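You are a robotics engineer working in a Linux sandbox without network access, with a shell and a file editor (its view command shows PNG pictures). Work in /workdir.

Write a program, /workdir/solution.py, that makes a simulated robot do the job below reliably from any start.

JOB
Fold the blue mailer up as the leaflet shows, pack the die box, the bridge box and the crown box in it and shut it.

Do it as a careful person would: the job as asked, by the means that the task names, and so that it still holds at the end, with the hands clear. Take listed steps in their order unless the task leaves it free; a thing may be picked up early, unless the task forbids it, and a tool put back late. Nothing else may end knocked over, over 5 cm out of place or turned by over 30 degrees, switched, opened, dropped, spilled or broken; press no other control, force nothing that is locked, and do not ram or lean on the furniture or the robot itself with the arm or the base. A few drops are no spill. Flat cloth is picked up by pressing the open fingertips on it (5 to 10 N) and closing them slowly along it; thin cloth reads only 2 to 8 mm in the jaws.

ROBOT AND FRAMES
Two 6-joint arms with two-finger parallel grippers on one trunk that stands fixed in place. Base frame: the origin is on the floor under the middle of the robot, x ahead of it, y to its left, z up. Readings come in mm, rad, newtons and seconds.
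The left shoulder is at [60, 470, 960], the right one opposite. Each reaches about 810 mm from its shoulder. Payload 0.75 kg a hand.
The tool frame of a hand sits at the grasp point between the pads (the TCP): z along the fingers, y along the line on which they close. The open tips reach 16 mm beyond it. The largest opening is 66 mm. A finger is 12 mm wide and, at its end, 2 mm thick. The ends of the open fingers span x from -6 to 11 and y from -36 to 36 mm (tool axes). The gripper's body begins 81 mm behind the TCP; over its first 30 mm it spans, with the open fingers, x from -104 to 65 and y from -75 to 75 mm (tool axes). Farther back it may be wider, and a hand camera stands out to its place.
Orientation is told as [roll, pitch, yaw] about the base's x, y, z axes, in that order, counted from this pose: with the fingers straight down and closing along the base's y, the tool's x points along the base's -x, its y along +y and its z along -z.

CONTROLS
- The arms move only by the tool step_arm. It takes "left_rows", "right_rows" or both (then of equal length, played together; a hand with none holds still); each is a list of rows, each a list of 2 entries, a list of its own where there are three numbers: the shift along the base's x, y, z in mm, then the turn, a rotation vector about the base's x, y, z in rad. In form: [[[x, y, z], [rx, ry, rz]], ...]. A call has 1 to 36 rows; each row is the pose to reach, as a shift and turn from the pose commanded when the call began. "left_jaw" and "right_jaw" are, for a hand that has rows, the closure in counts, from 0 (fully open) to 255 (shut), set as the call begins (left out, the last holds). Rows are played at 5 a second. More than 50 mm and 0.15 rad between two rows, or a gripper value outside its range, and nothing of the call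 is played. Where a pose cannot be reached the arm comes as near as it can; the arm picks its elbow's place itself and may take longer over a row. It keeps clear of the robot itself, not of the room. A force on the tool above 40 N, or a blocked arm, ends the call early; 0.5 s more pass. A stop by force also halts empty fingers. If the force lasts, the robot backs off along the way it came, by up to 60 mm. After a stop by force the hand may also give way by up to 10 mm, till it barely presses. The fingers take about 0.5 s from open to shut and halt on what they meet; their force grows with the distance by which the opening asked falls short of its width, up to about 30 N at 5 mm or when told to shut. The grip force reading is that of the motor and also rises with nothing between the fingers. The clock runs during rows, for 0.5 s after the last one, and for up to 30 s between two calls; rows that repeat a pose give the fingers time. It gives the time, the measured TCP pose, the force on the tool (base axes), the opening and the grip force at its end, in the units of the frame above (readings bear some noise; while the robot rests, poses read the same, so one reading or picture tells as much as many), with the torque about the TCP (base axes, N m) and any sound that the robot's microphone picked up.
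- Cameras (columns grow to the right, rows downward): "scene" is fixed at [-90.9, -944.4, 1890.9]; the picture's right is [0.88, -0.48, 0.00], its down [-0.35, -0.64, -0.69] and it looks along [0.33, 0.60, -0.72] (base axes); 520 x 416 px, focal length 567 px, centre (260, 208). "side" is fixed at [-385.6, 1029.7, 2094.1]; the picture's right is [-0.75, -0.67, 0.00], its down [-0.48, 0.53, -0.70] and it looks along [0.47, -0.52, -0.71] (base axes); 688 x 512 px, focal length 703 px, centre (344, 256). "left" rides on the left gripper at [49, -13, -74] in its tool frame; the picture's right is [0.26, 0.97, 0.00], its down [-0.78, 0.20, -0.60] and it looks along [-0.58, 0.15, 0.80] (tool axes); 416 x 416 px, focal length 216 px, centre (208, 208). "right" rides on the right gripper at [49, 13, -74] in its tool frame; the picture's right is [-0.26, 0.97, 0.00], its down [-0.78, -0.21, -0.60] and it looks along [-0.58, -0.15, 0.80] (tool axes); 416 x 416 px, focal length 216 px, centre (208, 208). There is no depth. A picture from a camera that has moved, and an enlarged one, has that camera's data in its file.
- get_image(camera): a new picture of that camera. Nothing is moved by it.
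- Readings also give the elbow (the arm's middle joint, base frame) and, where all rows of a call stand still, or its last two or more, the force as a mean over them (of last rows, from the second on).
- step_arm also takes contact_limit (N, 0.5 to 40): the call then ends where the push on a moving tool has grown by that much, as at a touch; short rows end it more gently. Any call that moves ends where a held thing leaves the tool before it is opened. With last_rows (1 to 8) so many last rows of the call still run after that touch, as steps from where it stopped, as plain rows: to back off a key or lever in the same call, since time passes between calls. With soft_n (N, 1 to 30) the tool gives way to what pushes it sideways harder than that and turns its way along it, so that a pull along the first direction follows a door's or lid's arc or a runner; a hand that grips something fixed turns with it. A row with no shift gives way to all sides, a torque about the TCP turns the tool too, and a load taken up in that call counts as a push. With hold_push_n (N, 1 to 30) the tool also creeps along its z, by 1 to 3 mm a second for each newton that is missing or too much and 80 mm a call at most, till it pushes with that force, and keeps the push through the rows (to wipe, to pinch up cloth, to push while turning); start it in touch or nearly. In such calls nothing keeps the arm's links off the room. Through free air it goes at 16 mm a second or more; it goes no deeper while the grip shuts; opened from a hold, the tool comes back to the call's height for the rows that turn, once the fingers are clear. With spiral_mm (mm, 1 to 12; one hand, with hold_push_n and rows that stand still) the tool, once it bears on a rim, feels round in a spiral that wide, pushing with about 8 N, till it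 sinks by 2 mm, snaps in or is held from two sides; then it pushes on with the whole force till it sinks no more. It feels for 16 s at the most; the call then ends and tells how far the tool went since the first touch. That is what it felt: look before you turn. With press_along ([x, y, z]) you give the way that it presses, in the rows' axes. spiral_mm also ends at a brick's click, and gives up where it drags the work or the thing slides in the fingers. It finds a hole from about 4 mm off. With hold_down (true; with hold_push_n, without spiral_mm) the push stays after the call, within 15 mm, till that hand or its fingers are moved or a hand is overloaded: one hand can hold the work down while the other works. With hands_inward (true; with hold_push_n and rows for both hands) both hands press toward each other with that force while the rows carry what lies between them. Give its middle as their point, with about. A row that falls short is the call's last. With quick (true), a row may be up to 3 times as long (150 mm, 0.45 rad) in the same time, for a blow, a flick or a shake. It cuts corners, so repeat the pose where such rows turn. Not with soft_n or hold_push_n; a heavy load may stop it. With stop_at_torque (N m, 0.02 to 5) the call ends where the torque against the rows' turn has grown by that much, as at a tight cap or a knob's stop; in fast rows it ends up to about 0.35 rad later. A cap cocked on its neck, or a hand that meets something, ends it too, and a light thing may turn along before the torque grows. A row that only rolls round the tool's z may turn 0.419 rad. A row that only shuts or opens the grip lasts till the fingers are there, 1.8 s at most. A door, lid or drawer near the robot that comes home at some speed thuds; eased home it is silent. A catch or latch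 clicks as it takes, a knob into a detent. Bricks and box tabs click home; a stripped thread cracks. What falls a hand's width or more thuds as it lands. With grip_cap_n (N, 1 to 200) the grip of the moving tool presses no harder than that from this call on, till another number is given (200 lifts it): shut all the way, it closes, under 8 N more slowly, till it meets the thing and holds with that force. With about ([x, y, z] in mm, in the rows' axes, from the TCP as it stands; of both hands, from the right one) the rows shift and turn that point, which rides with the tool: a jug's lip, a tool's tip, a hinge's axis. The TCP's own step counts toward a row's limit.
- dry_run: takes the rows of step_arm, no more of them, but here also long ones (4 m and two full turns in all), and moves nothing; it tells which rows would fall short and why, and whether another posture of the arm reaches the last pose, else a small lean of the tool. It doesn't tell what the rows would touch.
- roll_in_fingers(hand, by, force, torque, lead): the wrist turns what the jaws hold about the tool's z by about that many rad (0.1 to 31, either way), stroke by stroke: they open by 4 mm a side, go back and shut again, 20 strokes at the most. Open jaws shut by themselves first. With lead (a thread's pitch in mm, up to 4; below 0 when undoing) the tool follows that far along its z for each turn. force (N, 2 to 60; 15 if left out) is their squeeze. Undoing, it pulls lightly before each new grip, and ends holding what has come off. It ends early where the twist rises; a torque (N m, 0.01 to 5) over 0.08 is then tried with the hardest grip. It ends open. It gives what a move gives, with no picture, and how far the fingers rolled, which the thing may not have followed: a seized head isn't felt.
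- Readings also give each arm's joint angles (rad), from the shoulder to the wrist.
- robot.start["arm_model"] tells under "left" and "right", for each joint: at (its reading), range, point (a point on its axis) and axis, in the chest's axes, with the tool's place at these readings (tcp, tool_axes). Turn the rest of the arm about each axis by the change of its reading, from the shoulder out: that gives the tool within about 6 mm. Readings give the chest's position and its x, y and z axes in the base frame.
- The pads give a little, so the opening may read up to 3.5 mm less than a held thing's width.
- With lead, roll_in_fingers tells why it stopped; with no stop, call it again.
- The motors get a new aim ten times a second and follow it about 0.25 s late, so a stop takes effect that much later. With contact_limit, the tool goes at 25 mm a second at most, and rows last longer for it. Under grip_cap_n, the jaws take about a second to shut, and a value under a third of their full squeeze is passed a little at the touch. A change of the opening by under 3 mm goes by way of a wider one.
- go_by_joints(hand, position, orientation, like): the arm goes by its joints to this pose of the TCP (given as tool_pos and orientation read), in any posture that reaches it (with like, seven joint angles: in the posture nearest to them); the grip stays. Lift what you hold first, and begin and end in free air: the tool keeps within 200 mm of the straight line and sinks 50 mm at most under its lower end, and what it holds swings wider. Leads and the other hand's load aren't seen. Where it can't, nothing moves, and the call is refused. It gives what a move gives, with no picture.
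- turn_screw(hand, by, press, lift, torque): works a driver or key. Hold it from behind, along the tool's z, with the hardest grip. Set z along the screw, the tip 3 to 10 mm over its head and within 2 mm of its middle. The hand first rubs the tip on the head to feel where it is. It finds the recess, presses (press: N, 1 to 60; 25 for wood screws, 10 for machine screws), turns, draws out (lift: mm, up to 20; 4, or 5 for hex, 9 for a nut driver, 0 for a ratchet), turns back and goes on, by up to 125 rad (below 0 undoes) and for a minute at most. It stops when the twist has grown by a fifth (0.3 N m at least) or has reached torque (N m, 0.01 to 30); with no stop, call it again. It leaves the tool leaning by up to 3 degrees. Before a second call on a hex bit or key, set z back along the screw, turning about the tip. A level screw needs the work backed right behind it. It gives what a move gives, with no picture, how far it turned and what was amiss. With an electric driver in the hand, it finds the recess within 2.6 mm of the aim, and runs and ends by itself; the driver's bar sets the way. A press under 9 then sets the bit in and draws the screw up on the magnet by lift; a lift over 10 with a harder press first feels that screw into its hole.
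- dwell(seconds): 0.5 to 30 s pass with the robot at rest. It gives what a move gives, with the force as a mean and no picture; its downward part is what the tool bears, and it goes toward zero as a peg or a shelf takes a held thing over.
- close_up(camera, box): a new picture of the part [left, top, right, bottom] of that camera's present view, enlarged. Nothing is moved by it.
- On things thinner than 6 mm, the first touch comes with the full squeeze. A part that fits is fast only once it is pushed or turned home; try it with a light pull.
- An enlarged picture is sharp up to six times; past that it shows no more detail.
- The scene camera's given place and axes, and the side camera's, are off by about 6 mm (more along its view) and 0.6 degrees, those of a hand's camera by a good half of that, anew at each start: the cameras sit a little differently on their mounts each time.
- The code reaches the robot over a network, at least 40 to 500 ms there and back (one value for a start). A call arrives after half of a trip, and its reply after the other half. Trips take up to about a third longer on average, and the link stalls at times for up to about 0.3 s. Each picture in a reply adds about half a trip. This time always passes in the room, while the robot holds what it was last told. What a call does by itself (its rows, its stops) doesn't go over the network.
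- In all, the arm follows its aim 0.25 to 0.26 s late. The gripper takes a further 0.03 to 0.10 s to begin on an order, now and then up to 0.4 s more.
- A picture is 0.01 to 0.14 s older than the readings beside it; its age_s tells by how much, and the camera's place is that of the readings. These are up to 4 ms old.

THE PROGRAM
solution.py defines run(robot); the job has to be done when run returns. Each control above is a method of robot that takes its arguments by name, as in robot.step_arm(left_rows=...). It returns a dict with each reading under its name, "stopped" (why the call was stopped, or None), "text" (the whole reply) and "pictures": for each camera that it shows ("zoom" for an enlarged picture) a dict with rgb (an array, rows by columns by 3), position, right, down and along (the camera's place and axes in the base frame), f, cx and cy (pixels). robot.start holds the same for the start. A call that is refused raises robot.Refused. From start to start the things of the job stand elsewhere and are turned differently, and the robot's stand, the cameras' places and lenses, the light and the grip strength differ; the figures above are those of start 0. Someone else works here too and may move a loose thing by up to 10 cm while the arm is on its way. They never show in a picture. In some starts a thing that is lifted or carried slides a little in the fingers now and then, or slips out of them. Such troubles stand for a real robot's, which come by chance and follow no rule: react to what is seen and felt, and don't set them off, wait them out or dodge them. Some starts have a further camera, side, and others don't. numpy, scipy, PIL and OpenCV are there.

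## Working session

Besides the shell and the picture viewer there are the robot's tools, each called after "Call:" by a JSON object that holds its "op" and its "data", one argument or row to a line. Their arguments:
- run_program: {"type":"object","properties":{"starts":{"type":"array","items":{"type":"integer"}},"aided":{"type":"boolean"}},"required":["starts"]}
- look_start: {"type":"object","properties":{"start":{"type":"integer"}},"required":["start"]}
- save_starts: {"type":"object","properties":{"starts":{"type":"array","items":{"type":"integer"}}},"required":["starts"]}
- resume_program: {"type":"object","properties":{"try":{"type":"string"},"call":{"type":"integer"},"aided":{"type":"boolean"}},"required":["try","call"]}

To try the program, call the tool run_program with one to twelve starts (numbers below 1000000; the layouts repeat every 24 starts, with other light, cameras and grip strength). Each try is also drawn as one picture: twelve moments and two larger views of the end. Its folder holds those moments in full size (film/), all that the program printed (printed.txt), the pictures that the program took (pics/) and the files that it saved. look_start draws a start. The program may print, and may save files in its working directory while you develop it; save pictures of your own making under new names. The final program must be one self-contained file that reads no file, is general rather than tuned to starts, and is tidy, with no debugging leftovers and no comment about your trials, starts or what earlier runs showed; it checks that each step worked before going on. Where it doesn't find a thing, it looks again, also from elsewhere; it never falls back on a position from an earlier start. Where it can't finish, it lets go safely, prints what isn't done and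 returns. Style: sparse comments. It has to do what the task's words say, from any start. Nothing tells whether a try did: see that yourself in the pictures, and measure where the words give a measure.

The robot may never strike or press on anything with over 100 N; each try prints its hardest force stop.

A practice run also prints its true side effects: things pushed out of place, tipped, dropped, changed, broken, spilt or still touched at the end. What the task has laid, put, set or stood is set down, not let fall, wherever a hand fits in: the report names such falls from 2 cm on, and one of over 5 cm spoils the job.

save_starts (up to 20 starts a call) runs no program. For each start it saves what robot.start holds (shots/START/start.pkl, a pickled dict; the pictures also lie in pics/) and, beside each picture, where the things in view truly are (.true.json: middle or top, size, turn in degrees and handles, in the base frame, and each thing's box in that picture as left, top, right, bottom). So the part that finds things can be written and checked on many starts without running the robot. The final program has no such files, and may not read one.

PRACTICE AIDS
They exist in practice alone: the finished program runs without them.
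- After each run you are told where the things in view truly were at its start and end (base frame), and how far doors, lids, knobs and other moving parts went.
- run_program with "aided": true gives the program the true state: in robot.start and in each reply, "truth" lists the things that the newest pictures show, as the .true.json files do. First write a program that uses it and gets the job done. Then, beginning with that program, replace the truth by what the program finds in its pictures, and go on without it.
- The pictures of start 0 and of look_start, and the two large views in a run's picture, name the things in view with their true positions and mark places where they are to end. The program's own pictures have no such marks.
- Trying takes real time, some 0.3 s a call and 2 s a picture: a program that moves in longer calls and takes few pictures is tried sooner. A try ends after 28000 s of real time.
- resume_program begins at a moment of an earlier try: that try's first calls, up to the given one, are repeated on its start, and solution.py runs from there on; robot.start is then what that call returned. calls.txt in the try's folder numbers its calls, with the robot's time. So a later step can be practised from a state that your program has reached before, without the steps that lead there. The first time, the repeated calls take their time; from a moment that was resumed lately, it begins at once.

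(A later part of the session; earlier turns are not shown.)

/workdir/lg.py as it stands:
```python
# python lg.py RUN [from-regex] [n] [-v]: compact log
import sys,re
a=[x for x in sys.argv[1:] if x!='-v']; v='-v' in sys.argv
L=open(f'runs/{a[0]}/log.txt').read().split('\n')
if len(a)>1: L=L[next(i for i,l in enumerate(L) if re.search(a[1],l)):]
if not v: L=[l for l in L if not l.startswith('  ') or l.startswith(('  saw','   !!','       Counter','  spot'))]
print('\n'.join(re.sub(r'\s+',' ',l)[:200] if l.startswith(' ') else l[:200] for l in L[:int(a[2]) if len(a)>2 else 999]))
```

```bash
cd /workdir && cat src/task.py src/pack.py
```

```text
# ---------------------------------------------------------------- the job
BRACES = (0, -20), (0, -60), (0, -110), (0, -195), (-40, -210)
NUDGES = np.array([(0, 0, 0), (7, 0, 0), (-9, 0, 0), (0, -12, 0), (0, 12, 0), (0, 0, 0.07), (0, 0, -0.07)])


class Job(Mover):
    def __init__(self, robot):
        super().__init__(robot)
        self.tries, self.cramped, self.station = collections.Counter(), False, None

    def survey(self):
        """Finds the boxes, their board and the table's bounds."""
        centre, seen = np.array([480, -110, TABLE]), []
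        for views in self.sights(centre):
            seen += views
            for name in set(BOXES) - set(self.blocks):
                self.notice(name, views, centre, 330)
            if len(self.blocks) == len(BOXES) and len(seen) > len(self.trusted):
                break
        else:
            raise Trouble('the boxes were not all found')
        middle = np.mean([block.p for block in self.blocks.values()], 0)
        self.notice('board', seen, middle, 40) or self.find('board', middle, 60)
        self.lay_out(*table_edges(seen, self.mailer)[::2])

    def lay_out(self, near, right):
        """Chooses where the mailer is to lie (x, y, yaw) for each part of the work."""
        self.near, self.right_edge, self.home = near, right, self.blocks['board']
        print('   bounds', near, right)
        x = np.clip(near + 100, 362, 382)
        self.places = {'flat': (406, 150, 0.14), 'sides': (x, 120 - 0.25 * (x - 368), 0.09),
                       'right lock': (360, 100, 0.09), 'packing': (366, 58, 0.15), 'lid': (362, 130, 0.08)}

    @property
    def place(self):
        return self.places[self.station] + NUDGES[self.tries[self.station] % len(NUDGES)]

    def astray(self, shift, twist):
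        x, y, yaw = self.place
        return np.linalg.norm(self.mailer.p[:2] - [x, y]) > shift or abs(self.mailer.yaw - yaw) > np.radians(twist)

    def achieved(self, part, seen):
        if seen:
            self.done.add(part)
        return part in self.done

    def lies_low(self, name, step):
        """Whether a panel is still too flat for a finger to get under its edge."""
        return self.mailer[name] < (16 if self.tries[step] < 3 else 11)

    def locked(self, s):
        return self.mailer['outer', s] > 80 and self.mailer['top', s] + self.mailer['inner', s] > 165

    def fasten(self, s):
        self.fast.update({(kind, s): angle for kind, angle in
                          dict(outer=89.5, top=85, inner=95, front_ear=89.5, back_ear=89.5).items()})

    def clearing(self):
        """Each stage gives its next step, as a name, an action and its arguments, or nothing once it is done."""
        (x, y, yaw), board = self.places['sides'], self.blocks['board']
        awkward = self.awkward([Mailer(*self.places['flat']), Mailer(x - 6, y - 8, yaw)])

        def fault(z, yaw):
            normal = np.exp(1j * yaw) * np.sign(((flat(self.home.p) - z) * np.exp(-1j * yaw)).real)
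            stranded = (self.displaced(z, yaw) > 14) & ~self.can_touch(z - 46 * normal, normal, 28)
            overhang = np.maximum(0, -self.inland(rim(z, yaw))).mean(-1)
            return 3 * awkward(z, yaw) + 0.1 * self.displaced(z, yaw) + 40 * stranded + overhang

        name = 'push the board aside'
        if not self.achieved(name, awkward(*board.spot) < 6 or self.tries[name] == 6):
            return name, self.push_board, self.left, fault

    def tidying(self):
        if 'board moved' in self.done and self.displaced(*self.blocks['board'].spot) > 14:
            return 'push the board back', self.push_board, self.left, lambda z, yaw: 2 * self.displaced(z, yaw)

    def creasing(self):
        m, arm, self.station = self.mailer, self.left, 'flat'
        if m['back'] > 15:
            return
        flat = max(abs(m['front_ear', s]) for s in (1, -1)) < 20
        if self.lies_low(HANDLE, 'raise the left back ear'):
            return 'raise the left back ear', self.flip, arm, HANDLE, [(84, 137.3)]
        if m[HANDLE] < 79:
            return 'fold the left back ear', self.sweep, arm, HANDLE, 84, 137.3, BRACES, 176
        if m['front_ear', -1] > -45 and self.astray(20, 7):
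            return 'bring the blank into place', self.shift, arm, *self.place
        if m['inner', 1] < 29 and m['front'] < 11:
            return 'raise the left inner wall', self.flip, arm, ('inner', 1), [(0, 223.2)]
        if self.lies_low('front', 'raise the front wall'):
            return 'raise the front wall', self.flip, arm, 'front', [(-121.5, v) for v in (25, -25, -50)]
        if m['front'] < 61 and flat:
            return 'fold the front wall', self.sweep, arm, 'front', -121.5, 30, [(45, -60), (40, -75), (30, -110), (20, -135)], 149
        if m['front_ear', 1] < 66:
            return 'fold the left front ear', self.twist_ear, arm, 1, 160, [(10, -195)]
        if m['front_ear', -1] > -45:
            return 'prop the front wall on its right ear', self.twist_ear, arm, -1, -135, [(40, -200)]
        self.station = 'sides'
        if self.astray(10, 4):
            return 'move the blank between the hands', self.shift, arm, *self.place
        return 'fold the back wall', self.raise_back, arm

    def closing(self, arm, s):
        side = arm.name
        if not self.locked(s):
            return f'lock the {side} side', self.lock, arm, s
        return f'press the {side} side home', self.seat, arm, s

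    def left_side(self):
        m, arm, self.station = self.mailer, self.left, 'sides'
        if self.achieved('left side', ('pressed', 1) in self.done and self.locked(1)):
            return self.fasten(1)
        if not self.locked(1):
            if not self.holder:
                if self.astray(18, 7):
                    return 'move the blank between the hands', self.shift, arm, *self.place
                return 'take the back wall again', self.raise_back, arm
            if m['outer', 1] < 33:
                return 'fold the left outer wall', self.hook, arm, 1
            if m['back'] < 80:
                return 'stand the back wall up', self.lean_back, self.right, 87
            if m['top', 1] < 30:
                return 'fold the left wall top', self.crimp, arm, 1
        return self.closing(arm, 1)

    def held_by(self, arm):
        """The step that gets the front wall into this hand, or frees both hands."""
        if self.holder and self.holder is not arm:
            return 'let go of the mailer', self.release, self.holder, *self.place
        if arm and not self.holder:
            if self.astray(22, 9):
                return f'bring the mailer into place for the {self.station}', self.shift, self.left, *self.place
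            return f'steady the mailer from the {arm.name}', self.steady, arm, *self.place

    def right_side(self):
        m, arm = self.mailer, self.right
        if self.achieved('right side', ('pressed', -1) in self.done and self.locked(-1)):
            self.fast.update(front=84, back=84)
            return self.fasten(-1)
        if 'right side folded' in self.done:
            self.station = 'right lock'
        if step := self.held_by(self.left):
            return step
        if not self.locked(-1):
            for ear in ('back_ear', 'front_ear'):
                if m[ear, -1] < 75:
                    return f"fold the right {ear.replace('_', ' ')}", self.push_round, arm, (ear, -1)
            if min(m['outer', -1], m['top', -1]) < 28:
                return 'fold the right side', self.overturn, arm, -1
            self.done.add('right side folded')
            self.station = 'right lock'
            if self.astray(9, 5) and self.tries['draw the mailer to the right hand'] < 2:
                return 'draw the mailer to the right hand', self.bring, self.left, *self.place
        return self.closing(arm, -1)

    def packing(self):
        self.station = 'packing'
        for name in BOXES:
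            if not self.achieved(name, name in self.blocks and self.inside(self.blocks[name].p)):
                if step := self.held_by(None):
                    return step
                if self.astray(18, 8):
                    return 'bring the mailer to the boxes', self.shift, self.left, *self.place
                return f'pack the {name}', self.pack, self.right, name

    def shutting(self):
        m, self.station = self.mailer, 'lid'
        for name in BOXES:
            self.blocks.pop(name, None)
        if self.achieved('lid', 'lid pressed' in self.done and m['lid'] + m['back'] > 168):
            return
        if m['lid'] > 78:
            return 'press the lid home', self.press_lid, self.left
        if m['tuck'] < 30:
            return self.held_by(self.left) or ('fold the tuck flap', self.fold_tuck, self.right)
        for arm in self.right, self.left:
            if m['wing', arm.side] < 82:
                return self.held_by(self.other(arm)) or (f'fold the {arm.name} wing', self.push_round, arm, ('wing', arm.side))
        if step := self.held_by(None):
            return step
        if self.astray(25, 10) and self.tries['bring the mailer back into place'] < 2:
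            return 'bring the mailer back into place', self.shift, self.left, *self.place
        return 'shut the lid', self.shut, self.left

    def next_step(self):
        for stage in self.clearing, self.creasing, self.left_side, self.right_side, self.packing, self.shutting, self.tidying:
            if step := stage():
                if self.cramped:
                    return self.held_by(None) or (f'make room to {step[0]}', self.shift, self.left, *self.place)
                return step

    def advance(self, name, action, arm, *arguments):
        """Does a step and looks at what came of it."""
        self.tries[name] += 1
        if self.tries[name] > (12 if action in (self.release, self.push_board) else 6):
            raise Trouble(f'could not {name}')
        print(name)
        self.touched, self.cramped = [], self.cramped and action == self.release
        before, holder = self.mailer.copy(), self.holder
        try:
            moved, shift = action(arm, *arguments), 6
            spread = 0.1 if self.guesses and action != self.shut else 0.22
        except Trouble as trouble:
            print(f'could not {name}: {trouble}')
            self.cramped = isinstance(trouble, NoWay) and action != self.shift and self.mailer[HANDLE] > 50
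            self.tries[self.station] += isinstance(trouble, NoWay) and (action == self.shift or not self.astray(7, 3))
            self.get_clear(*(hand for hand in self.arms if not (hand is holder is self.holder and hand.width > 0.7)))
            bent = [crease for crease in NAMES if abs(self.mailer[crease] - before[crease]) > 8]
            self.guesses = [{}, {crease: before[crease] for crease in bent}] if bent else []
            moved, shift, spread = {crease: self.mailer[crease] for crease in {*self.touched, *bent}}, 12, 0.4
        if action != self.pack:
            self.look(self.other(self.holder) if self.holder else arm, moved, shift, spread)

    def prepare(self):
        self.find_blank()
        self.calibrate()
        self.park(*self.arms)
        self.calibrate_fixed()
        self.survey()
        self.look(self.left)

    def work(self):
        while step := self.next_step():
            self.advance(*step)
        self.done.add('board')

    def finish(self):
        """Lets go, takes the hands away and tells what is left undone."""
        for arm in self.arms:
            with contextlib.suppress(Trouble):
                self.get_clear(arm)
            with contextlib.suppress(Trouble):
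                self.travel(arm, *self.parking(arm), OPEN)
        parts = {'left side': 'locking the left side', 'right side': 'locking the right side',
                 **{name: f'packing the {name}' for name in BOXES}, 'lid': 'shutting the lid'}
        if 'board moved' in self.done:
            parts['board'] = 'putting the board back'
        left = [words for part, words in parts.items() if part not in self.done]
        print('not done: ' + ', '.join(left) if left else 'the mailer is folded, packed and shut')


def run(robot):
    job = Job(robot)
    try:
        job.prepare()
        job.work()
    except Trouble as trouble:
        print(f'giving up: {trouble}')
    finally:
        job.finish()
# ---------------------------------------------------------------- packing
SEATS = {'die box': (4, 37), 'bridge box': (28, -30), 'crown box': (-17, -25)}


class Packer(Folder):
    def inside(self, p):
        u, v, _ = np.abs(self.mailer.local(p))
        return u < HALF_U and v < HALF_V

    def floor(self, name, p):
        """The point under p on which this block would stand."""
        board = self.blocks.get('board')
        if name == 'board':
            height = 0
        elif self.inside(p):
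            height = CARD
        else:
            height = KINDS['board'][0][2] * (not board or board.gap(p[None]) < 0)
        return np.r_[p[:2], TABLE + height]

    def notice(self, name, views, near, radius):
        block = spot(name, views, self.floor(name, near), radius)
        if block and block.p[2] != self.floor(name, block.p)[2]:
            block = spot(name, views, self.floor(name, block.p), 12) or block
        if block:
            before = self.blocks.get(name, block).yaw
            alike = np.pi / 2 if block.size[0] == block.size[1] else np.pi
            self.blocks[name] = Block(name, block.p, before + (block.yaw - before + alike / 2) % alike - alike / 2)
            self.spotted(self.blocks[name])
            return self.blocks[name]

    def sights(self, centre):
        """Pictures of a part of the table: from the fixed cameras, then from the right hand, from place after place."""
        yield [self.fixed_view(name, centre, 260) for name in self.trusted]
        arm = self.right
        for turned, (x, y) in itertools.product((0, 45), ((0, 0), (100, 0), (-100, 0), (0, 110), (0, -110))):
            target = centre + [x, y, 0]
            pose = self.viewpoint(arm, pointing(bearing(target - arm.shoulder) + turned, 80), target, 300, PAST_FINGERS)
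            if not self.hindrance(arm, [pose], OPEN, margin=20):
                self.travel(arm, *pose, OPEN)
                yield [self.hand_view(arm)]

    def find(self, name, near, radius=330):
        for views in self.sights(near):
            if self.notice(name, views, near, radius):
                return self.blocks[name]
        raise Trouble(f'the {name} was not found')

    def grasp_pose(self, box, spin, lean, tilt=0):
        """Fingers on both sides of the box's first dimension; they lean along its sides, and tilt across them."""
        heading = np.degrees(box.yaw) + 90 + spin
        R = turn(np.radians(tilt) * np.array([cos(heading), sin(heading), 0])) @ pointing(heading, 90 - lean)
        return box.p + (4 + abs(sin(tilt)) * 22) * UP + sole(R), R

    def seat_pose(self, box, grasp, lean, tilt):
        """The hand's pose that sets the box down in its place, and by how many degrees the box then slants.

        The hand leans away from the lid, and tilts away from the nearer side."""
        m, (u, v) = self.mailer, SEATS[box.name]
        R = turn(np.radians(tilt) * np.sign(v) * m.R[:, 0]) @ pointing(np.degrees(m.yaw) + 180, 90 + lean)
        p0, R0 = self.grasp_pose(box, *grasp[:2])
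        axes = R @ R0.T @ box.R
        foot = m.at(u, v, CARD / 2) + np.abs(axes[2, :2]) @ box.size[:2] / 2 * UP
        return foot + R @ R0.T @ (p0 - box.p), R, np.degrees(np.arccos(min(1, axes[2, 2])))

    def grasps(self, arm, box):
        spins = (0, 90, 180, 270) if box.size[0] == box.size[1] else (0, 180)
        for spin, lean in itertools.product(spins, range(-36, 41, 4)):
            for tilt in (0, 4, -4, 8, -8):
                p, R = self.grasp_pose(box, spin, lean, tilt)
                if arm.room([(p, R), (p - 50 * R[:, 2], R), (p + 30 * UP, R)]) > 0.02:
                    yield spin, lean, tilt
                    break

    def handling(self, arm, box):
        """The clear grasp and the clear way to set the box down that slant it least."""
        @functools.cache
        def can_take(grasp):
            return not self.hindrance(arm, [self.grasp_pose(box, *grasp)], OPEN, [box.name, 'board'], margin=2)

        def can_set(grasp, seat, margin):
            p, R, _ = self.seat_pose(box, grasp, *seat)
            return not self.hindrance(arm, [(p + k * UP, R) for k in (0, 35, 75)], box.size[0] + 7, BOXES, margin=margin)

        grasps = [(1.5 * abs(grasp[2]) + 0.15 * abs(grasp[1]) + arm.swing(self.grasp_pose(box, *grasp)[1]), grasp)
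                  for grasp in self.grasps(arm, box)]
        for margin in 3.5, 1.5:
            seats = [seat for seat in itertools.product(range(0, 33, 4), (3, 8, 12, 15)) if can_set((0, -seat[0]), seat, margin)]
            pairs = [(rank + self.seat_pose(box, grasp, *seat)[2], grasp, seat) for rank, grasp in grasps for seat in seats]
            for _, grasp, seat in sorted(pairs):
                if can_take(grasp) and can_set(grasp, seat, margin - 1):
                    return grasp, seat
        raise NoWay(f'the {box.name} is out of reach')

    def pick(self, arm, name):
        box, seen = self.blocks[name], True
        for _ in range(5):
            grasp, seat = self.handling(arm, box)
            p, R = self.grasp_pose(box, *grasp)
            self.travel(arm, p - 50 * R[:, 2], R, OPEN, 50)
            self.settle(arm, within=2)
            aimed, searched, seen = box, not seen, self.notice(name, [self.hand_view(arm)], box.p, 130)
            if searched and not seen:
                break
            box = seen or self.find(name, box.p)
            if seen and np.abs(box.top - aimed.top).max() < 12:
                break
        else:
            raise Trouble(f'the {name} kept moving')
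        p, R = self.grasp_pose(box, *grasp)
        print('   grasp', grasp, 'seat', seat, 'slant', round(self.seat_pose(box, grasp, *seat)[2]))
        self.move({arm: [(p - 26 * R[:, 2], R)]}, speed=70)
        self.settle(arm)
        self.move({arm: [(p, R)]}, speed=50)
        self.grip(arm, 0)
        self.glimpse('gripped', arm)
        if abs(arm.width - box.size[0] + 1) > 4:
            self.grip(arm, OPEN)
            raise Trouble(f'the grasp missed the {name}')
        del self.blocks[name]
        return box, grasp, seat

    def stow(self, arm, box, grasp, seat):
        """Carries the held box round the front of the lid and lowers it into its place."""
        self.move({arm: [self.over(arm, *arm.aim, 45)]}, speed=70)
        p, R, _ = self.seat_pose(box, grasp, *seat)
        self.travel(arm, self.mailer.at(-35, -180, 50), R, arm.width, 45)
        self.travel(arm, p + 80 * UP, R, arm.width)
        self.look(None, shift=4)
        aimed, (p, R, _) = p, self.seat_pose(box, grasp, *seat)
        if np.linalg.norm(p - aimed) > 15:
            raise Trouble('the mailer has moved')
        self.move({arm: [(p + 75 * UP, R), (p + 55 * UP, R)]}, speed=70)
        self.settle(arm, within=1.5)
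        self.move({arm: [(p + 8 * UP, R), (p - UP, R, -2 * UP)]}, speed=45)
        self.glimpse('set', arm)

    def pack(self, arm, name):
        """Puts a box into the mailer, or back where it stood, and looks where it has got to."""
        if name not in self.blocks:
            self.find(name, self.mailer.at(0, -150, 0))
        self.stand_back(self.other(arm))
        box, grasp, seat = self.pick(arm, name)
        try:
            self.stow(arm, box, grasp, seat)
        except Trouble as trouble:
            print(f'the {name} was not packed: {trouble}')
            if arm.width > box.size[0] - 6 and arm.p[2] > TABLE + 35:
                self.travel(arm, *self.grasp_pose(box, *grasp), arm.width, 45)
        self.grip(arm, box.size[0] + 7)
        p, R = arm.aim
        self.move({arm: [(p + 6 * UP, R), self.over(arm, p, R, 88)]}, speed=70)
        self.grip(arm, OPEN)
        if not self.notice(name, [self.hand_view(arm)], p, 70):
            self.find(name, p)
```

```bash
cd /workdir && sed -n 232,450p src/job.py
```

```text
# ---------------------------------------------------------------- folding
HANDLE = 'back_ear', 1
BASE_HOLDS = (15, -35), (15, -50), (0, -45), (15, -62), (0, -62)


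def side_parts(s):
    return [(kind, s) for kind in ('outer', 'top', 'inner', 'front_ear', 'back_ear')]


class Folder(Reacher):
    def unpinch(self, arm, width=30, away=30):
        if arm is self.holder:
            self.holder = None
        self.grip(arm, width)
        p, R = arm.aim
        self.move({arm: [self.over(arm, p - away * R[:, 2], R, p[2] - TABLE + 0.8 * away)]}, speed=100)

    def bring(self, arm, *place):
        """Slides the mailer to this place with the hand that holds it."""
        (p, R), m, force = arm.aim, self.mailer, arm.force
        states = self.slide(m, *place)
        poses = [(state.p + state.R @ m.R.T @ (p - m.p) + UP, state.R @ m.R.T @ R) for state in states]
        if self.hindrance(arm, poses[-1:], 6, NAMES, mailer=states[-1]):
            raise NoWay('the holding hand does not get there')
        self.move({arm: poses + [(poses[-1][0] - UP, poses[-1][1], force)]}, speed=50)
        self.mailer = states[-1]
        return {}

    def release(self, arm, *place):
        self.stand_back(self.other(arm))
        with contextlib.suppress(NoWay):
            self.bring(arm, *place)
        self.unpinch(arm)
        return {wall: min(84, self.mailer[wall]) for wall in ('front', 'back')}

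    def take(self, arm, name, spots, headings, states, holds=(), touch=(), width=36, rolls=(0, 180)):
        """Pinches a panel at one of these spots; gives the poses that carry it through these states of the mailer.

        headings: ways that the fingers may point in the flat panel, best first."""
        def plan(option):
            spot, grasp = option
            poses = [(m.on(name, *spot), m.frames()[0][INDEX[name]] @ grasp) for m in states]
            line = spot - np.arange(80)[:, None] * grasp[:2, 2]
            depth = np.any([_inside(INDEX[n], line, 0.1) for n in (name, *touch)], 0).sum()
            edge, R = self.mailer.on(name, *line[depth - 1]), poses[0][1]
            return [(edge + k * R[:, 2], R) for k in (-9, 0.6 * depth)] + poses, [self.mailer] * 2 + states

        options = [(10 * i + 4 * k + arm.swing(plan((spot, grasp))[0][0][1]), (spot, grasp))
                   for i, spot in enumerate(spots) for k, heading in enumerate(headings)
                   for grasp in (flatwise(heading, roll) for roll in rolls)]
        before, first, *poses = plan(self.arrange(arm, options, plan, 6, [name, *touch], holds))[0]
        start = self.entry(arm, *before, width)
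        if np.linalg.norm(start - before[0]) > 1: print('     entry', round(np.linalg.norm(start - before[0])))
        self.travel(arm, start, before[1], width)
        self.move({arm: [first, poses[0]]}, speed=70)
        self.settle(arm, within=2)
        self.grip(arm, 0)
        if arm.width < 0.7:
            raise Trouble(f'the pinch missed the {name}')
        return [(*pose, m) for pose, m in zip(poses, states)]

    def carry(self, arm, steps, speed=80):
        self.move({arm: [(p, R) for p, R, _ in steps]}, speed=speed)
        self.mailer = steps[-1][2].copy()
        self.probe_all(arm, self.mailer)

    def between(self, start, end, steps):
        """States of the mailer on the way from some crease angles to others."""
        return [self.mailer.folded({name: start.get(name, self.mailer[name]) * (1 - t) + end[name] * t for name in end})
                for t in np.linspace(0, 1, steps + 1)]

    def slide(self, m, x, y, yaw):
        """States of the mailer on the way to another place."""
        states, spin = [], (yaw - m.yaw + np.pi) % (2 * np.pi) - np.pi
        for t, up in ((0, 0), (0.05, 2), (0.5, 2), (1, 2), (1, 0)):
            states.append(m.copy())
            states[-1].p, states[-1].R = m.p + np.r_[t * ([x, y] - m.p[:2]), up], turn(t * spin * UP) @ m.R
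        return states

    def shift(self, arm, *place):
        """Slides the mailer to this place by its front wall or, failing that, by its ear or a locked side."""
        m, holds = self.mailer, []
        if m['front'] > 50:
            holds.append((arm, 'front', [(-101, v) for v in (25, -25, 45)], (0, -15, 15, -30, 30), ()))
        if m['outer', 1] < 60:
            holds.append((arm, HANDLE, [(95, 115)], (-90, -75, -105, -60, -120, -135, -150), ()))
        for hand in self.arms:
            if m['outer', hand.side] > 80:
                holds.append((hand, ('outer', hand.side), [(u, 136 * hand.side) for u in (-15, -35)],
                              [-90 * hand.side + k for k in ANY_SIDE], side_parts(hand.side)))
        for hand, name, spots, headings, touch in holds:
            states = self.slide(m.folded({'front': max(80, m['front'])} if name == 'front' else {}), *place)
            with contextlib.suppress(NoWay):
                self.carry(hand, self.take(hand, name, spots, headings, states, (), touch, 30 if name == 'front' else 36))
                self.unpinch(hand)
                return {'front': m['front']}
        raise NoWay('no hand can get hold of the mailer')

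    def twist_ear(self, arm, s, most, holds):
        """Pinches a front ear from above and turns it this far; it springs back about half of the way."""
        ear, leaned, rest = ('front_ear', s), self.mailer['front'], 0.565 * (most - 14 * np.sign(most))
        states = self.between({'front': 88}, {'front': 88, ear: most}, 8)
        steps = self.take(arm, ear, [(-100, 123 * s)], (0, -15 * s, 15 * s), states, holds, ['front'], width=26)
        self.carry(arm, steps)
        self.carry(arm, [step for step in steps[::-1] if abs(step[2][ear] - most) < abs(rest - most) + 8])
        self.unpinch(arm, 16, 35)
        return {ear: rest, 'front': max(leaned, 80 * (most < 0))}

    def hook(self, arm, s):
        """Pinches a side by its inner wall and lifts the outer wall with it."""
        inner, top, outer = ('inner', s), ('top', s), ('outer', s)
        self.mailer[inner] = min(self.mailer[inner] + 20, max(self.mailer[inner], 55))
        for bent in (50, 38, 26):
            states = self.between({}, {outer: 4, inner: 80}, 2) + self.between({outer: 4, inner: 80}, {outer: 92, inner: bent}, 5)[1:]
            states.append(self.mailer.folded({outer: 47, inner: 42}))
            try:
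                steps = self.take(arm, inner, [(0, 205 * s)], [-90 * s + k for k in ANY_SIDE], states, (),
                                  [top, ('front_ear', s), ('back_ear', s)], 58)
            except NoWay:
                continue
            print('   hook', bent)
            self.carry(arm, steps, 60)
            self.unpinch(arm)
            return {outer: 45, inner: 40}
        raise NoWay('the side wall is out of reach')

    def push_round(self, arm, flap):
        """Pushes a standing ear or wing round against its wall with the shut fingers."""
        m, (kind, s) = self.mailer, flap
        angles = np.r_[m[flap] - 18, np.linspace(m[flap], 176, int((176 - m[flap]) / 22) + 1)]
        rim, spot = EDGES[EDGES[:, 0] == INDEX[flap], 1:3], {'front_ear': -101, 'back_ear': 97, 'wing': 178}[kind]
        give = np.interp(angles, (m[flap], m[flap] + 20, 176), (0, 8, -11)) * (kind == 'wing')
        states = [m.folded({flap: angle, 'lid': m['lid'] + bend}) for angle, bend in zip(angles, give)]

        def plan(R):
            poses = []
            for state in states:
                axes, origin = (part[INDEX[flap]] for part in state.frames())
                p = origin + axes @ [spot, 122 * s, -CARD / 2 - 3]
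                while finger_gap(origin + rim @ axes[:, :2].T, p, R, 0) < 1.5:
                    p = p - axes[:, 2]
                poses.append((p, R))
            return poses, [m] + states[1:]

        if kind == 'front_ear':
            options = leaning(arm, m.R[:, 0], (0, 6, 12, 18), [s * k for k in (15, 25, 5, 35)])
        else:
            best = 65 if kind == 'back_ear' else 55
            options = [(abs(k - best) + abs(dip - 33) + abs(roll) / 20, pointing(np.degrees(m.yaw) - s * k, dip, roll))
                       for k in (35, 45, 55, 65, 75) for dip in (16, 22, 28, 35, 45) for roll in (0, 45, -45, 90, -90, 135, -135)]
        poses = plan(self.arrange(arm, options, plan, 0, [flap, PANELS[flap][0]]))[0]
        p, R = poses[0]
        self.travel(arm, p - 35 * R[:, 2], R, 0)
        self.move({arm: poses}, speed=60, rest=1)
        self.glimpse('pushed', arm, flap, 'lid', 'back')
        self.move({arm: poses[:-5:-1] + [(poses[-4][0] - 70 * R[:, 2], R)]}, speed=80)
        return {flap: 90}

    def steady(self, arm, *place):
        """Takes the mailer to this place by one end of its front wall, and keeps it there."""
        s, front = arm.side, 84 if self.mailer['outer', -1] > 80 else 87
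        states = self.slide(self.mailer.folded({'front': front}), *place)
        self.carry(arm, self.take(arm, 'front', [(-102, 54 * s), (-101, 48 * s)], [-s * k for k in (30, 40, 20, 10)], states, (),
                                  width=26, rolls=[90 + 90 * s]))
        p, R = arm.aim
        self.move({arm: [(p - UP, R, -6 * UP)]})
        self.holder = arm
        return {'front': front}

    def fold_tuck(self, arm):
        """Folds the tuck flap no further than it has to go: its spring is what keeps the lid shut."""
        s, states = arm.side, self.between({}, {'lid': -4, 'tuck': 95}, 6)
        steps = self.take(arm, 'tuck', [(258, 58 * s)], [-s * k for k in (90, 100, 80, 110, 70)], states, width=40)
        self.carry(arm, steps)
        self.glimpse('tuck', arm, 'tuck', 'lid', 'back')
        self.carry(arm, steps[:2:-1])
        self.unpinch(arm, 24, 40)
        return {'tuck': 47, 'lid': 0}

    def pin(self, arm):
        """Holds the mailer down by the ridge of a side, clear of the wing."""
        m, s = self.mailer, arm.side

        def plan(R):
            p = m.at(0, 83.5 * s, WALL + 1.5) + sole(R)
            return [(p + 10 * UP, R), (p - UP, R)], [m, m]

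        options = leaning(arm, -s * m.R[:, 1], (38, 32, 45, 55), (0, 10, -10, 20, -20))
        above, on = plan(self.arrange(arm, options, plan, 0, [*side_parts(s), ('wing', s)]))[0]
        self.travel(arm, *above, 0)
        self.settle(arm)
        self.move({arm: [(*on, -4 * UP), (*on, -12 * UP)]}, speed=20)
        self.holder = arm

    def shut(self, arm):
        """The front finger leads the tuck flap in behind the front wall; then the rear one presses the lid down."""
        self.pin(self.other(arm))
        m, back = self.mailer, self.mailer.R[:, 0]
        level, start = 180 - m['back'], m['lid']
        way = [(start, m['tuck'] - 22), (start, m['tuck']), (start + 4, max(66, m['tuck']))]
        way += [(level - gape, tuck) for gape, tuck in ((78, 74), (66, 77), (55, 83), (45, 93), (38, 102), (29, 101), (22, 97)) if level - gape > start + 8]
        states = [m.folded({'lid': lid, 'tuck': tuck}) for lid, tuck in way]

        def plan(R):
            poses = []
            for state in states:
                tip = state.on('tuck', 231.3 + 43, 10, -CARD / 2)
                axes, origin = (part[INDEX['lid']] for part in state.frames())
                for lean in range(0, 30, 2):
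                    pose = behind(tip + sole(R), turn(np.radians(lean) * np.cross(back, UP)) @ R, back, OPEN)
                    if (origin - (2 * pose[0] - tip - 2 * sole(R))) @ axes[:, 2] > CARD / 2:
                        break
                poses.append(pose)
            poses.append(behind(m.at(-50, 10, WALL + 5) + sole(R), turn(np.radians(-3) * np.cross(back, UP)) @ R, back, OPEN))
            return poses, [m] + states[1:] + [m.folded({'lid': level - 3, 'tuck': 85})]

        options = leaning(arm, back, (0,), (0, 8, -8, 16))
        poses = plan(self.arrange(arm, options, plan, OPEN, ['tuck', 'lid', 'front']))[0]
```

```bash
cd /workdir && python lg.py 114_start27 '^lock the left' 70 -v | cut -c1-230; ls runs/114_start27 | head; ls runs/114_start27/*.png runs/114_start27/*.jpg 2>/dev/null | wc -l
```

```text
lock the left side
 left z[0.21, -0.2, -0.96]>[0.21, -0.03, -0.98] x[1. 0. 0.2] other at[ 57.4 -67.4 40.4] z[0.01, 0.88, -0.47] x[-0.1 -0.5 -0.9] gap 102
 roll #377 at[-4.6 84.3 65.6] e[1.4 0.1 0.2] F[ 5. -7. -4.] w65.8 [374.0, 109.0, 742.0] 71.5 60.7 43.5
 roll #379 at[-6.2 69. 63.4] e[-0.2 2.3 -0.8] F[-4. 8. 2.] w50.5 [374.0, 109.0, 742.0] 86.9 56.0 42.0
 roll #381 at[-4.3 65.6 32.9] e[ 1.7 -0.4 1. ] F[-4. 6. 4.] w49.9 [374.0, 109.0, 741.0] 86.9 75.9 58.0
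 roll #383 at[-5.8 79.9 13.9] e[ 0.2 -4.9 2.3] F[ 1. -6. 5.] w29.8 [375.0, 109.0, 741.0] 89.0 88.9 75.8
 !! 387 stopped in row 2 (left hand): the held thing left the tool; the commanded p [array([-0., 0., -1.]), array([-4., -3., 0.])] []
 full #389 at[-6.6 86.6 11.8] e[-0.6 0.5 -0. ] F[-3. 3. -6.] w8.7 [373.0, 112.0, 742.0] 90.0 69.4 110.7 83.6 89.8
 slid #392 at[-6.7 85.3 11.1] e[-0.7 0.6 5.5] F[-4. 7. 21.] w8.8 [374.0, 110.0, 742.0] 90.0 70.2 109.9 83.6 89.7
 left #396 at[-19.5 83.7 94.4] e[ 3.1 -3.7 4.6] F[-0. 0. -6.] w36.5 [373.0, 112.0, 742.0] 89.9 69.4 109.3 None 89.4
 guesses [2396, 2409]
 saw z22 #401 t707 [375.1 110.2] 7.9 e[ 2.1 -1.8 -0.5] -1.1 0.51 li=65 rbe=7(1)
lock the left side
 left z[0.21, -0.2, -0.96]>[0.21, -0.03, -0.98] x[1. 0. 0.2] other at[ 58.8 -68.9 40.4] z[-0.01, 0.88, -0.47] x[-0.1 -0.5 -0.9] gap 104
 resync left [1.7 3.3 2.7 3. ]
 roll #405 at[-5.1 84. 65.4] e[ 0.9 -0.3 -0. ] F[ 5. -6. -4.] w65.8 [372.0, 112.0, 742.0] 65.3 51.2 63.2
 roll #407 at[-4.5 68. 63. ] e[ 1.5 1.3 -1.2] F[-5. 9. 3.] w50.0 [372.0, 112.0, 742.0] 88.5 51.0 63.2
 roll #409 at[-4.2 65.8 32.6] e[ 1.8 -0.2 0.7] F[-4. 8. 3.] w50.3 [372.0, 112.0, 742.0] 86.0 59.2 76.6
 roll #411 at[-5.5 81.8 12.3] e[ 0.5 -3. 0.8] F[ 0. -2. 3.] w30.3 [372.0, 111.0, 742.0] 89.1 73.9 95.1
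 full #415 at[-5.7 86.4 11.1] e[ 0.3 1.7 -0.5] F[-1. 0. 4.] w8.4 [370.0, 114.0, 742.0] 90.0 68.8 111.2 82.6 89.5
 slid #418 at[-7.3 87.2 5.8] e[-1.3 2.4 0.2] F[-2. 2. 18.] w9.4 [370.0, 114.0, 742.0] 89.9 72.1 108.0 82.6 89.6
 left #422 at[-22.9 89.5 87.9] e[-0.3 2.1 -1.9] F[-1. 1. -6.] w36.2 [369.0, 114.0, 742.0] 52.1 49.6 63.8 None 89.4
 guesses [2251, 2550]
 saw z23 #427 t747 [371. 112.6] 8.4 e[ 2. -1.4 -0.5] -0.6 0.61 rbe=7(1)
lock the left side
 left z[0.21, -0.2, -0.96]>[0.21, -0.03, -0.98] x[1. 0. 0.2] other at[ 61.9 -72.4 40.4] z[-0.0, 0.88, -0.47] x[-0.1 -0.5 -0.9] gap 101
 roll #433 at[-5.6 85.3 65.3] e[ 0.4 1. -0.1] F[ 5. -7. -5.] w66.1 [372.0, 111.0, 742.0] 61.1 50.9 63.7
 roll #435 at[-6.9 68.6 64.6] e[-0.9 1.8 0.4] F[-4. 9. 2.] w50.1 [372.0, 111.0, 742.0] 84.3 50.5 63.5
 roll #437 at[-5.7 64.5 32.6] e[ 0.3 -1.5 0.7] F[-4. 7. 1.] w50.1 [372.0, 111.0, 742.0] 85.8 50.7 85.6
 roll #439 at[-5.4 82.8 11.9] e[ 0.6 -1.9 0.3] F[-1. -0. 5.] w29.6 [372.0, 112.0, 742.0] 89.3 74.4 97.3
 full #443 at[-5.6 85.1 11. ] e[ 0.4 0.3 -0.6] F[-1. -1. 4.] w8.2 [369.0, 115.0, 742.0] 90.0 69.1 110.9 82.3 89.6
 slid #446 at[-7.2 85.9 5.6] e[-1.2 1.2 -0. ] F[ 1. -3. 16.] w9.3 [369.0, 116.0, 742.0] 90.0 70.1 109.9 82.3 89.6
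 left #450 at[-23.6 88.1 87.8] e[-1. 0.7 -2. ] F[ 0. 1. -6.] w36.0 [368.0, 115.0, 742.0] 52.1 49.5 63.5 None 89.4
 guesses [2229, 2526]
 saw z24 #455 t790 [370.3 113.1] 8.5 e[ 1.3 -0.9 -0.5] -0.5 0.60 rbe=7(1)
lock the left side
 left z[0.21, -0.2, -0.96]>[0.21, -0.03, -0.98] x[1. 0. 0.2] other at[ 62.4 -73. 40.4] z[-0.0, 0.88, -0.47] x[-0.1 -0.5 -0.9] gap 101
 roll #459 at[-5.8 86.3 64.1] e[ 0.2 2. -1.3] F[ 5. -6. -4.] w66.1 [370.0, 113.0, 742.0] 61.5 51.7 61.8
 roll #461 at[-6. 69.1 63.5] e[-0. 2.4 -0.7] F[-4. 8. 3.] w50.1 [370.0, 112.0, 742.0] 84.9 51.4 61.8
 roll #463 at[-6.3 64.7 33.7] e[-0.3 -1.3 1.8] F[-4. 7. 3.] w50.1 [371.0, 112.0, 742.0] 85.8 50.4 85.0
 roll #465 at[-5.1 83. 12.5] e[ 0.9 -1.8 0.9] F[ 1. -3. 3.] w29.4 [371.0, 112.0, 742.0] 89.3 74.5 97.2
 full #469 at[-6.8 84.7 9.5] e[-0.8 -0. -2.1] F[-1. 1. 4.] w8.4 [368.0, 115.0, 742.0] 90.0 68.8 111.3 82.2 89.4
 slid #472 at[-8.3 84.4 5.8] e[-2.3 -0.3 0.2] F[ 0. 0. 19.] w9.1 [368.0, 115.0, 742.0] 90.0 69.8 110.2 82.3 89.4
 left #476 at[-22.5 87.4 89.2] e[ 0.2 -0.1 -0.6] F[ 0. 0. -5.] w36.0 [368.0, 115.0, 742.0] 52.1 49.3 64.0 None 89.2
 guesses [2283, 2522]
 saw z25 #481 t830 [369.9 113. ] 8.6 e[ 1.9 -1. -0.5] -0.4 0.61 lbe=88? rbe=7(1)
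lock the left side
 left z[0.21, -0.2, -0.96]>[0.21, -0.03, -0.98] x[1. 0. 0.2] other at[ 62.7 -73.1 40.4] z[0.0, 0.88, -0.47] x[-0.1 -0.5 -0.9] gap 100
 roll #485 at[-4.8 84.9 64.7] e[ 1.2 0.7 -0.8] F[ 5. -9. -5.] w66.1 [370.0, 112.0, 742.0] 61.7 51.7 61.0
 roll #487 at[-6. 69.2 63.3] e[-0. 2.5 -0.9] F[-4. 8. 2.] w50.0 [370.0, 112.0, 742.0] 84.4 51.4 61.0
 roll #489 at[-5.8 64.7 33.6] e[ 0.2 -1.3 1.7] F[-3. 7. 3.] w50.0 [370.0, 112.0, 742.0] 85.8 50.9 84.5
 roll #491 at[-5.7 83.4 14. ] e[ 0.3 -1.4 2.4] F[ 1. -3. 4.] w29.4 [371.0, 112.0, 742.0] 89.3 74.8 96.8
 full #497 at[-6.3 85.4 11.4] e[-0.3 0.6 -0.2] F[-0. -2. 1.] w8.2 [368.0, 116.0, 742.0] 90.0 68.9 111.2 82.2 89.3
 slid #500 at[-7.2 85. 5.6] e[-1.2 0.2 0.1] F[-2. 1. 17.] w9.2 [368.0, 115.0, 742.0] 90.0 69.9 110.1 82.3 89.4
 left #504 at[-23.1 88.5 87.8] e[-0.5 1. -2. ] F[-0. 1. -6.] w36.2 [368.0, 115.0, 742.0] 52.1 49.0 64.1 None 89.2
 guesses [2198, 2516]
 saw z26 #509 t872 [370. 112.8] 8.5 e[ 2. -2.2 -0.5] -0.5 0.62 rbe=6(1)
lock the left side
 left z[0.21, -0.2, -0.96]>[0.21, -0.03, -0.98] x[1. 0. 0.2] other at[ 62.7 -72.8 40.4] z[-0.0, 0.88, -0.47] x[-0.1 -0.5 -0.9] gap 101
 roll #514 at[-5.3 85.1 64.8] e[ 0.7 0.9 -0.7] F[ 5. -8. -4.] w66.1 [371.0, 111.0, 742.0] 60.4 51.5 62.9
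 roll #516 at[-6.2 68.3 64.2] e[-0.2 1.6 0.1] F[-5. 9. 2.] w49.9 [371.0, 111.0, 742.0] 83.8 50.8 62.8
 roll #518 at[-6.1 63.8 34.5] e[-0.1 -2.2 2.7] F[-4. 7. 3.] w49.9 [371.0, 111.0, 742.0] 85.8 51.2 84.2
 roll #520 at[-5.9 82.8 12.8] e[ 0.1 -1.9 1.2] F[-0. -3. 4.] w30.3 [372.0, 111.0, 742.0] 89.3 74.1 97.4
 full #525 at[-5.3 84. 11.3] e[ 0.7 -0.8 -0.3] F[-0. -1. 4.] w8.0 [370.0, 115.0, 742.0] 90.0 68.9 111.1 82.1 89.5
 slid #528 at[-6.6 84.5 5.8] e[-0.6 -0.2 0.2] F[-2. 2. 17.] w9.2 [369.0, 115.0, 742.0] 90.0 69.8 110.3 82.3 89.5
 left #532 at[-23.2 89.1 89.5] e[-0.6 1.6 -0.3] F[-0. 1. -6.] w35.9 [369.0, 115.0, 742.0] 52.1 48.8 64.4 None 89.2
 guesses [2229, 2525]
 saw z27 #537 t915 [370.5 113.1] 8.5 e[ 1.5 -0.9 -0.5] -0.5 0.61 rbe=6(1)
Traceback (most recent call last):
 File "solution.py", line 2519, in run
calls.txt
film
film.png
log.txt
pics
printed.txt
solution.py
state_101.pkl
state_114.pkl
state_126.pkl
29
```

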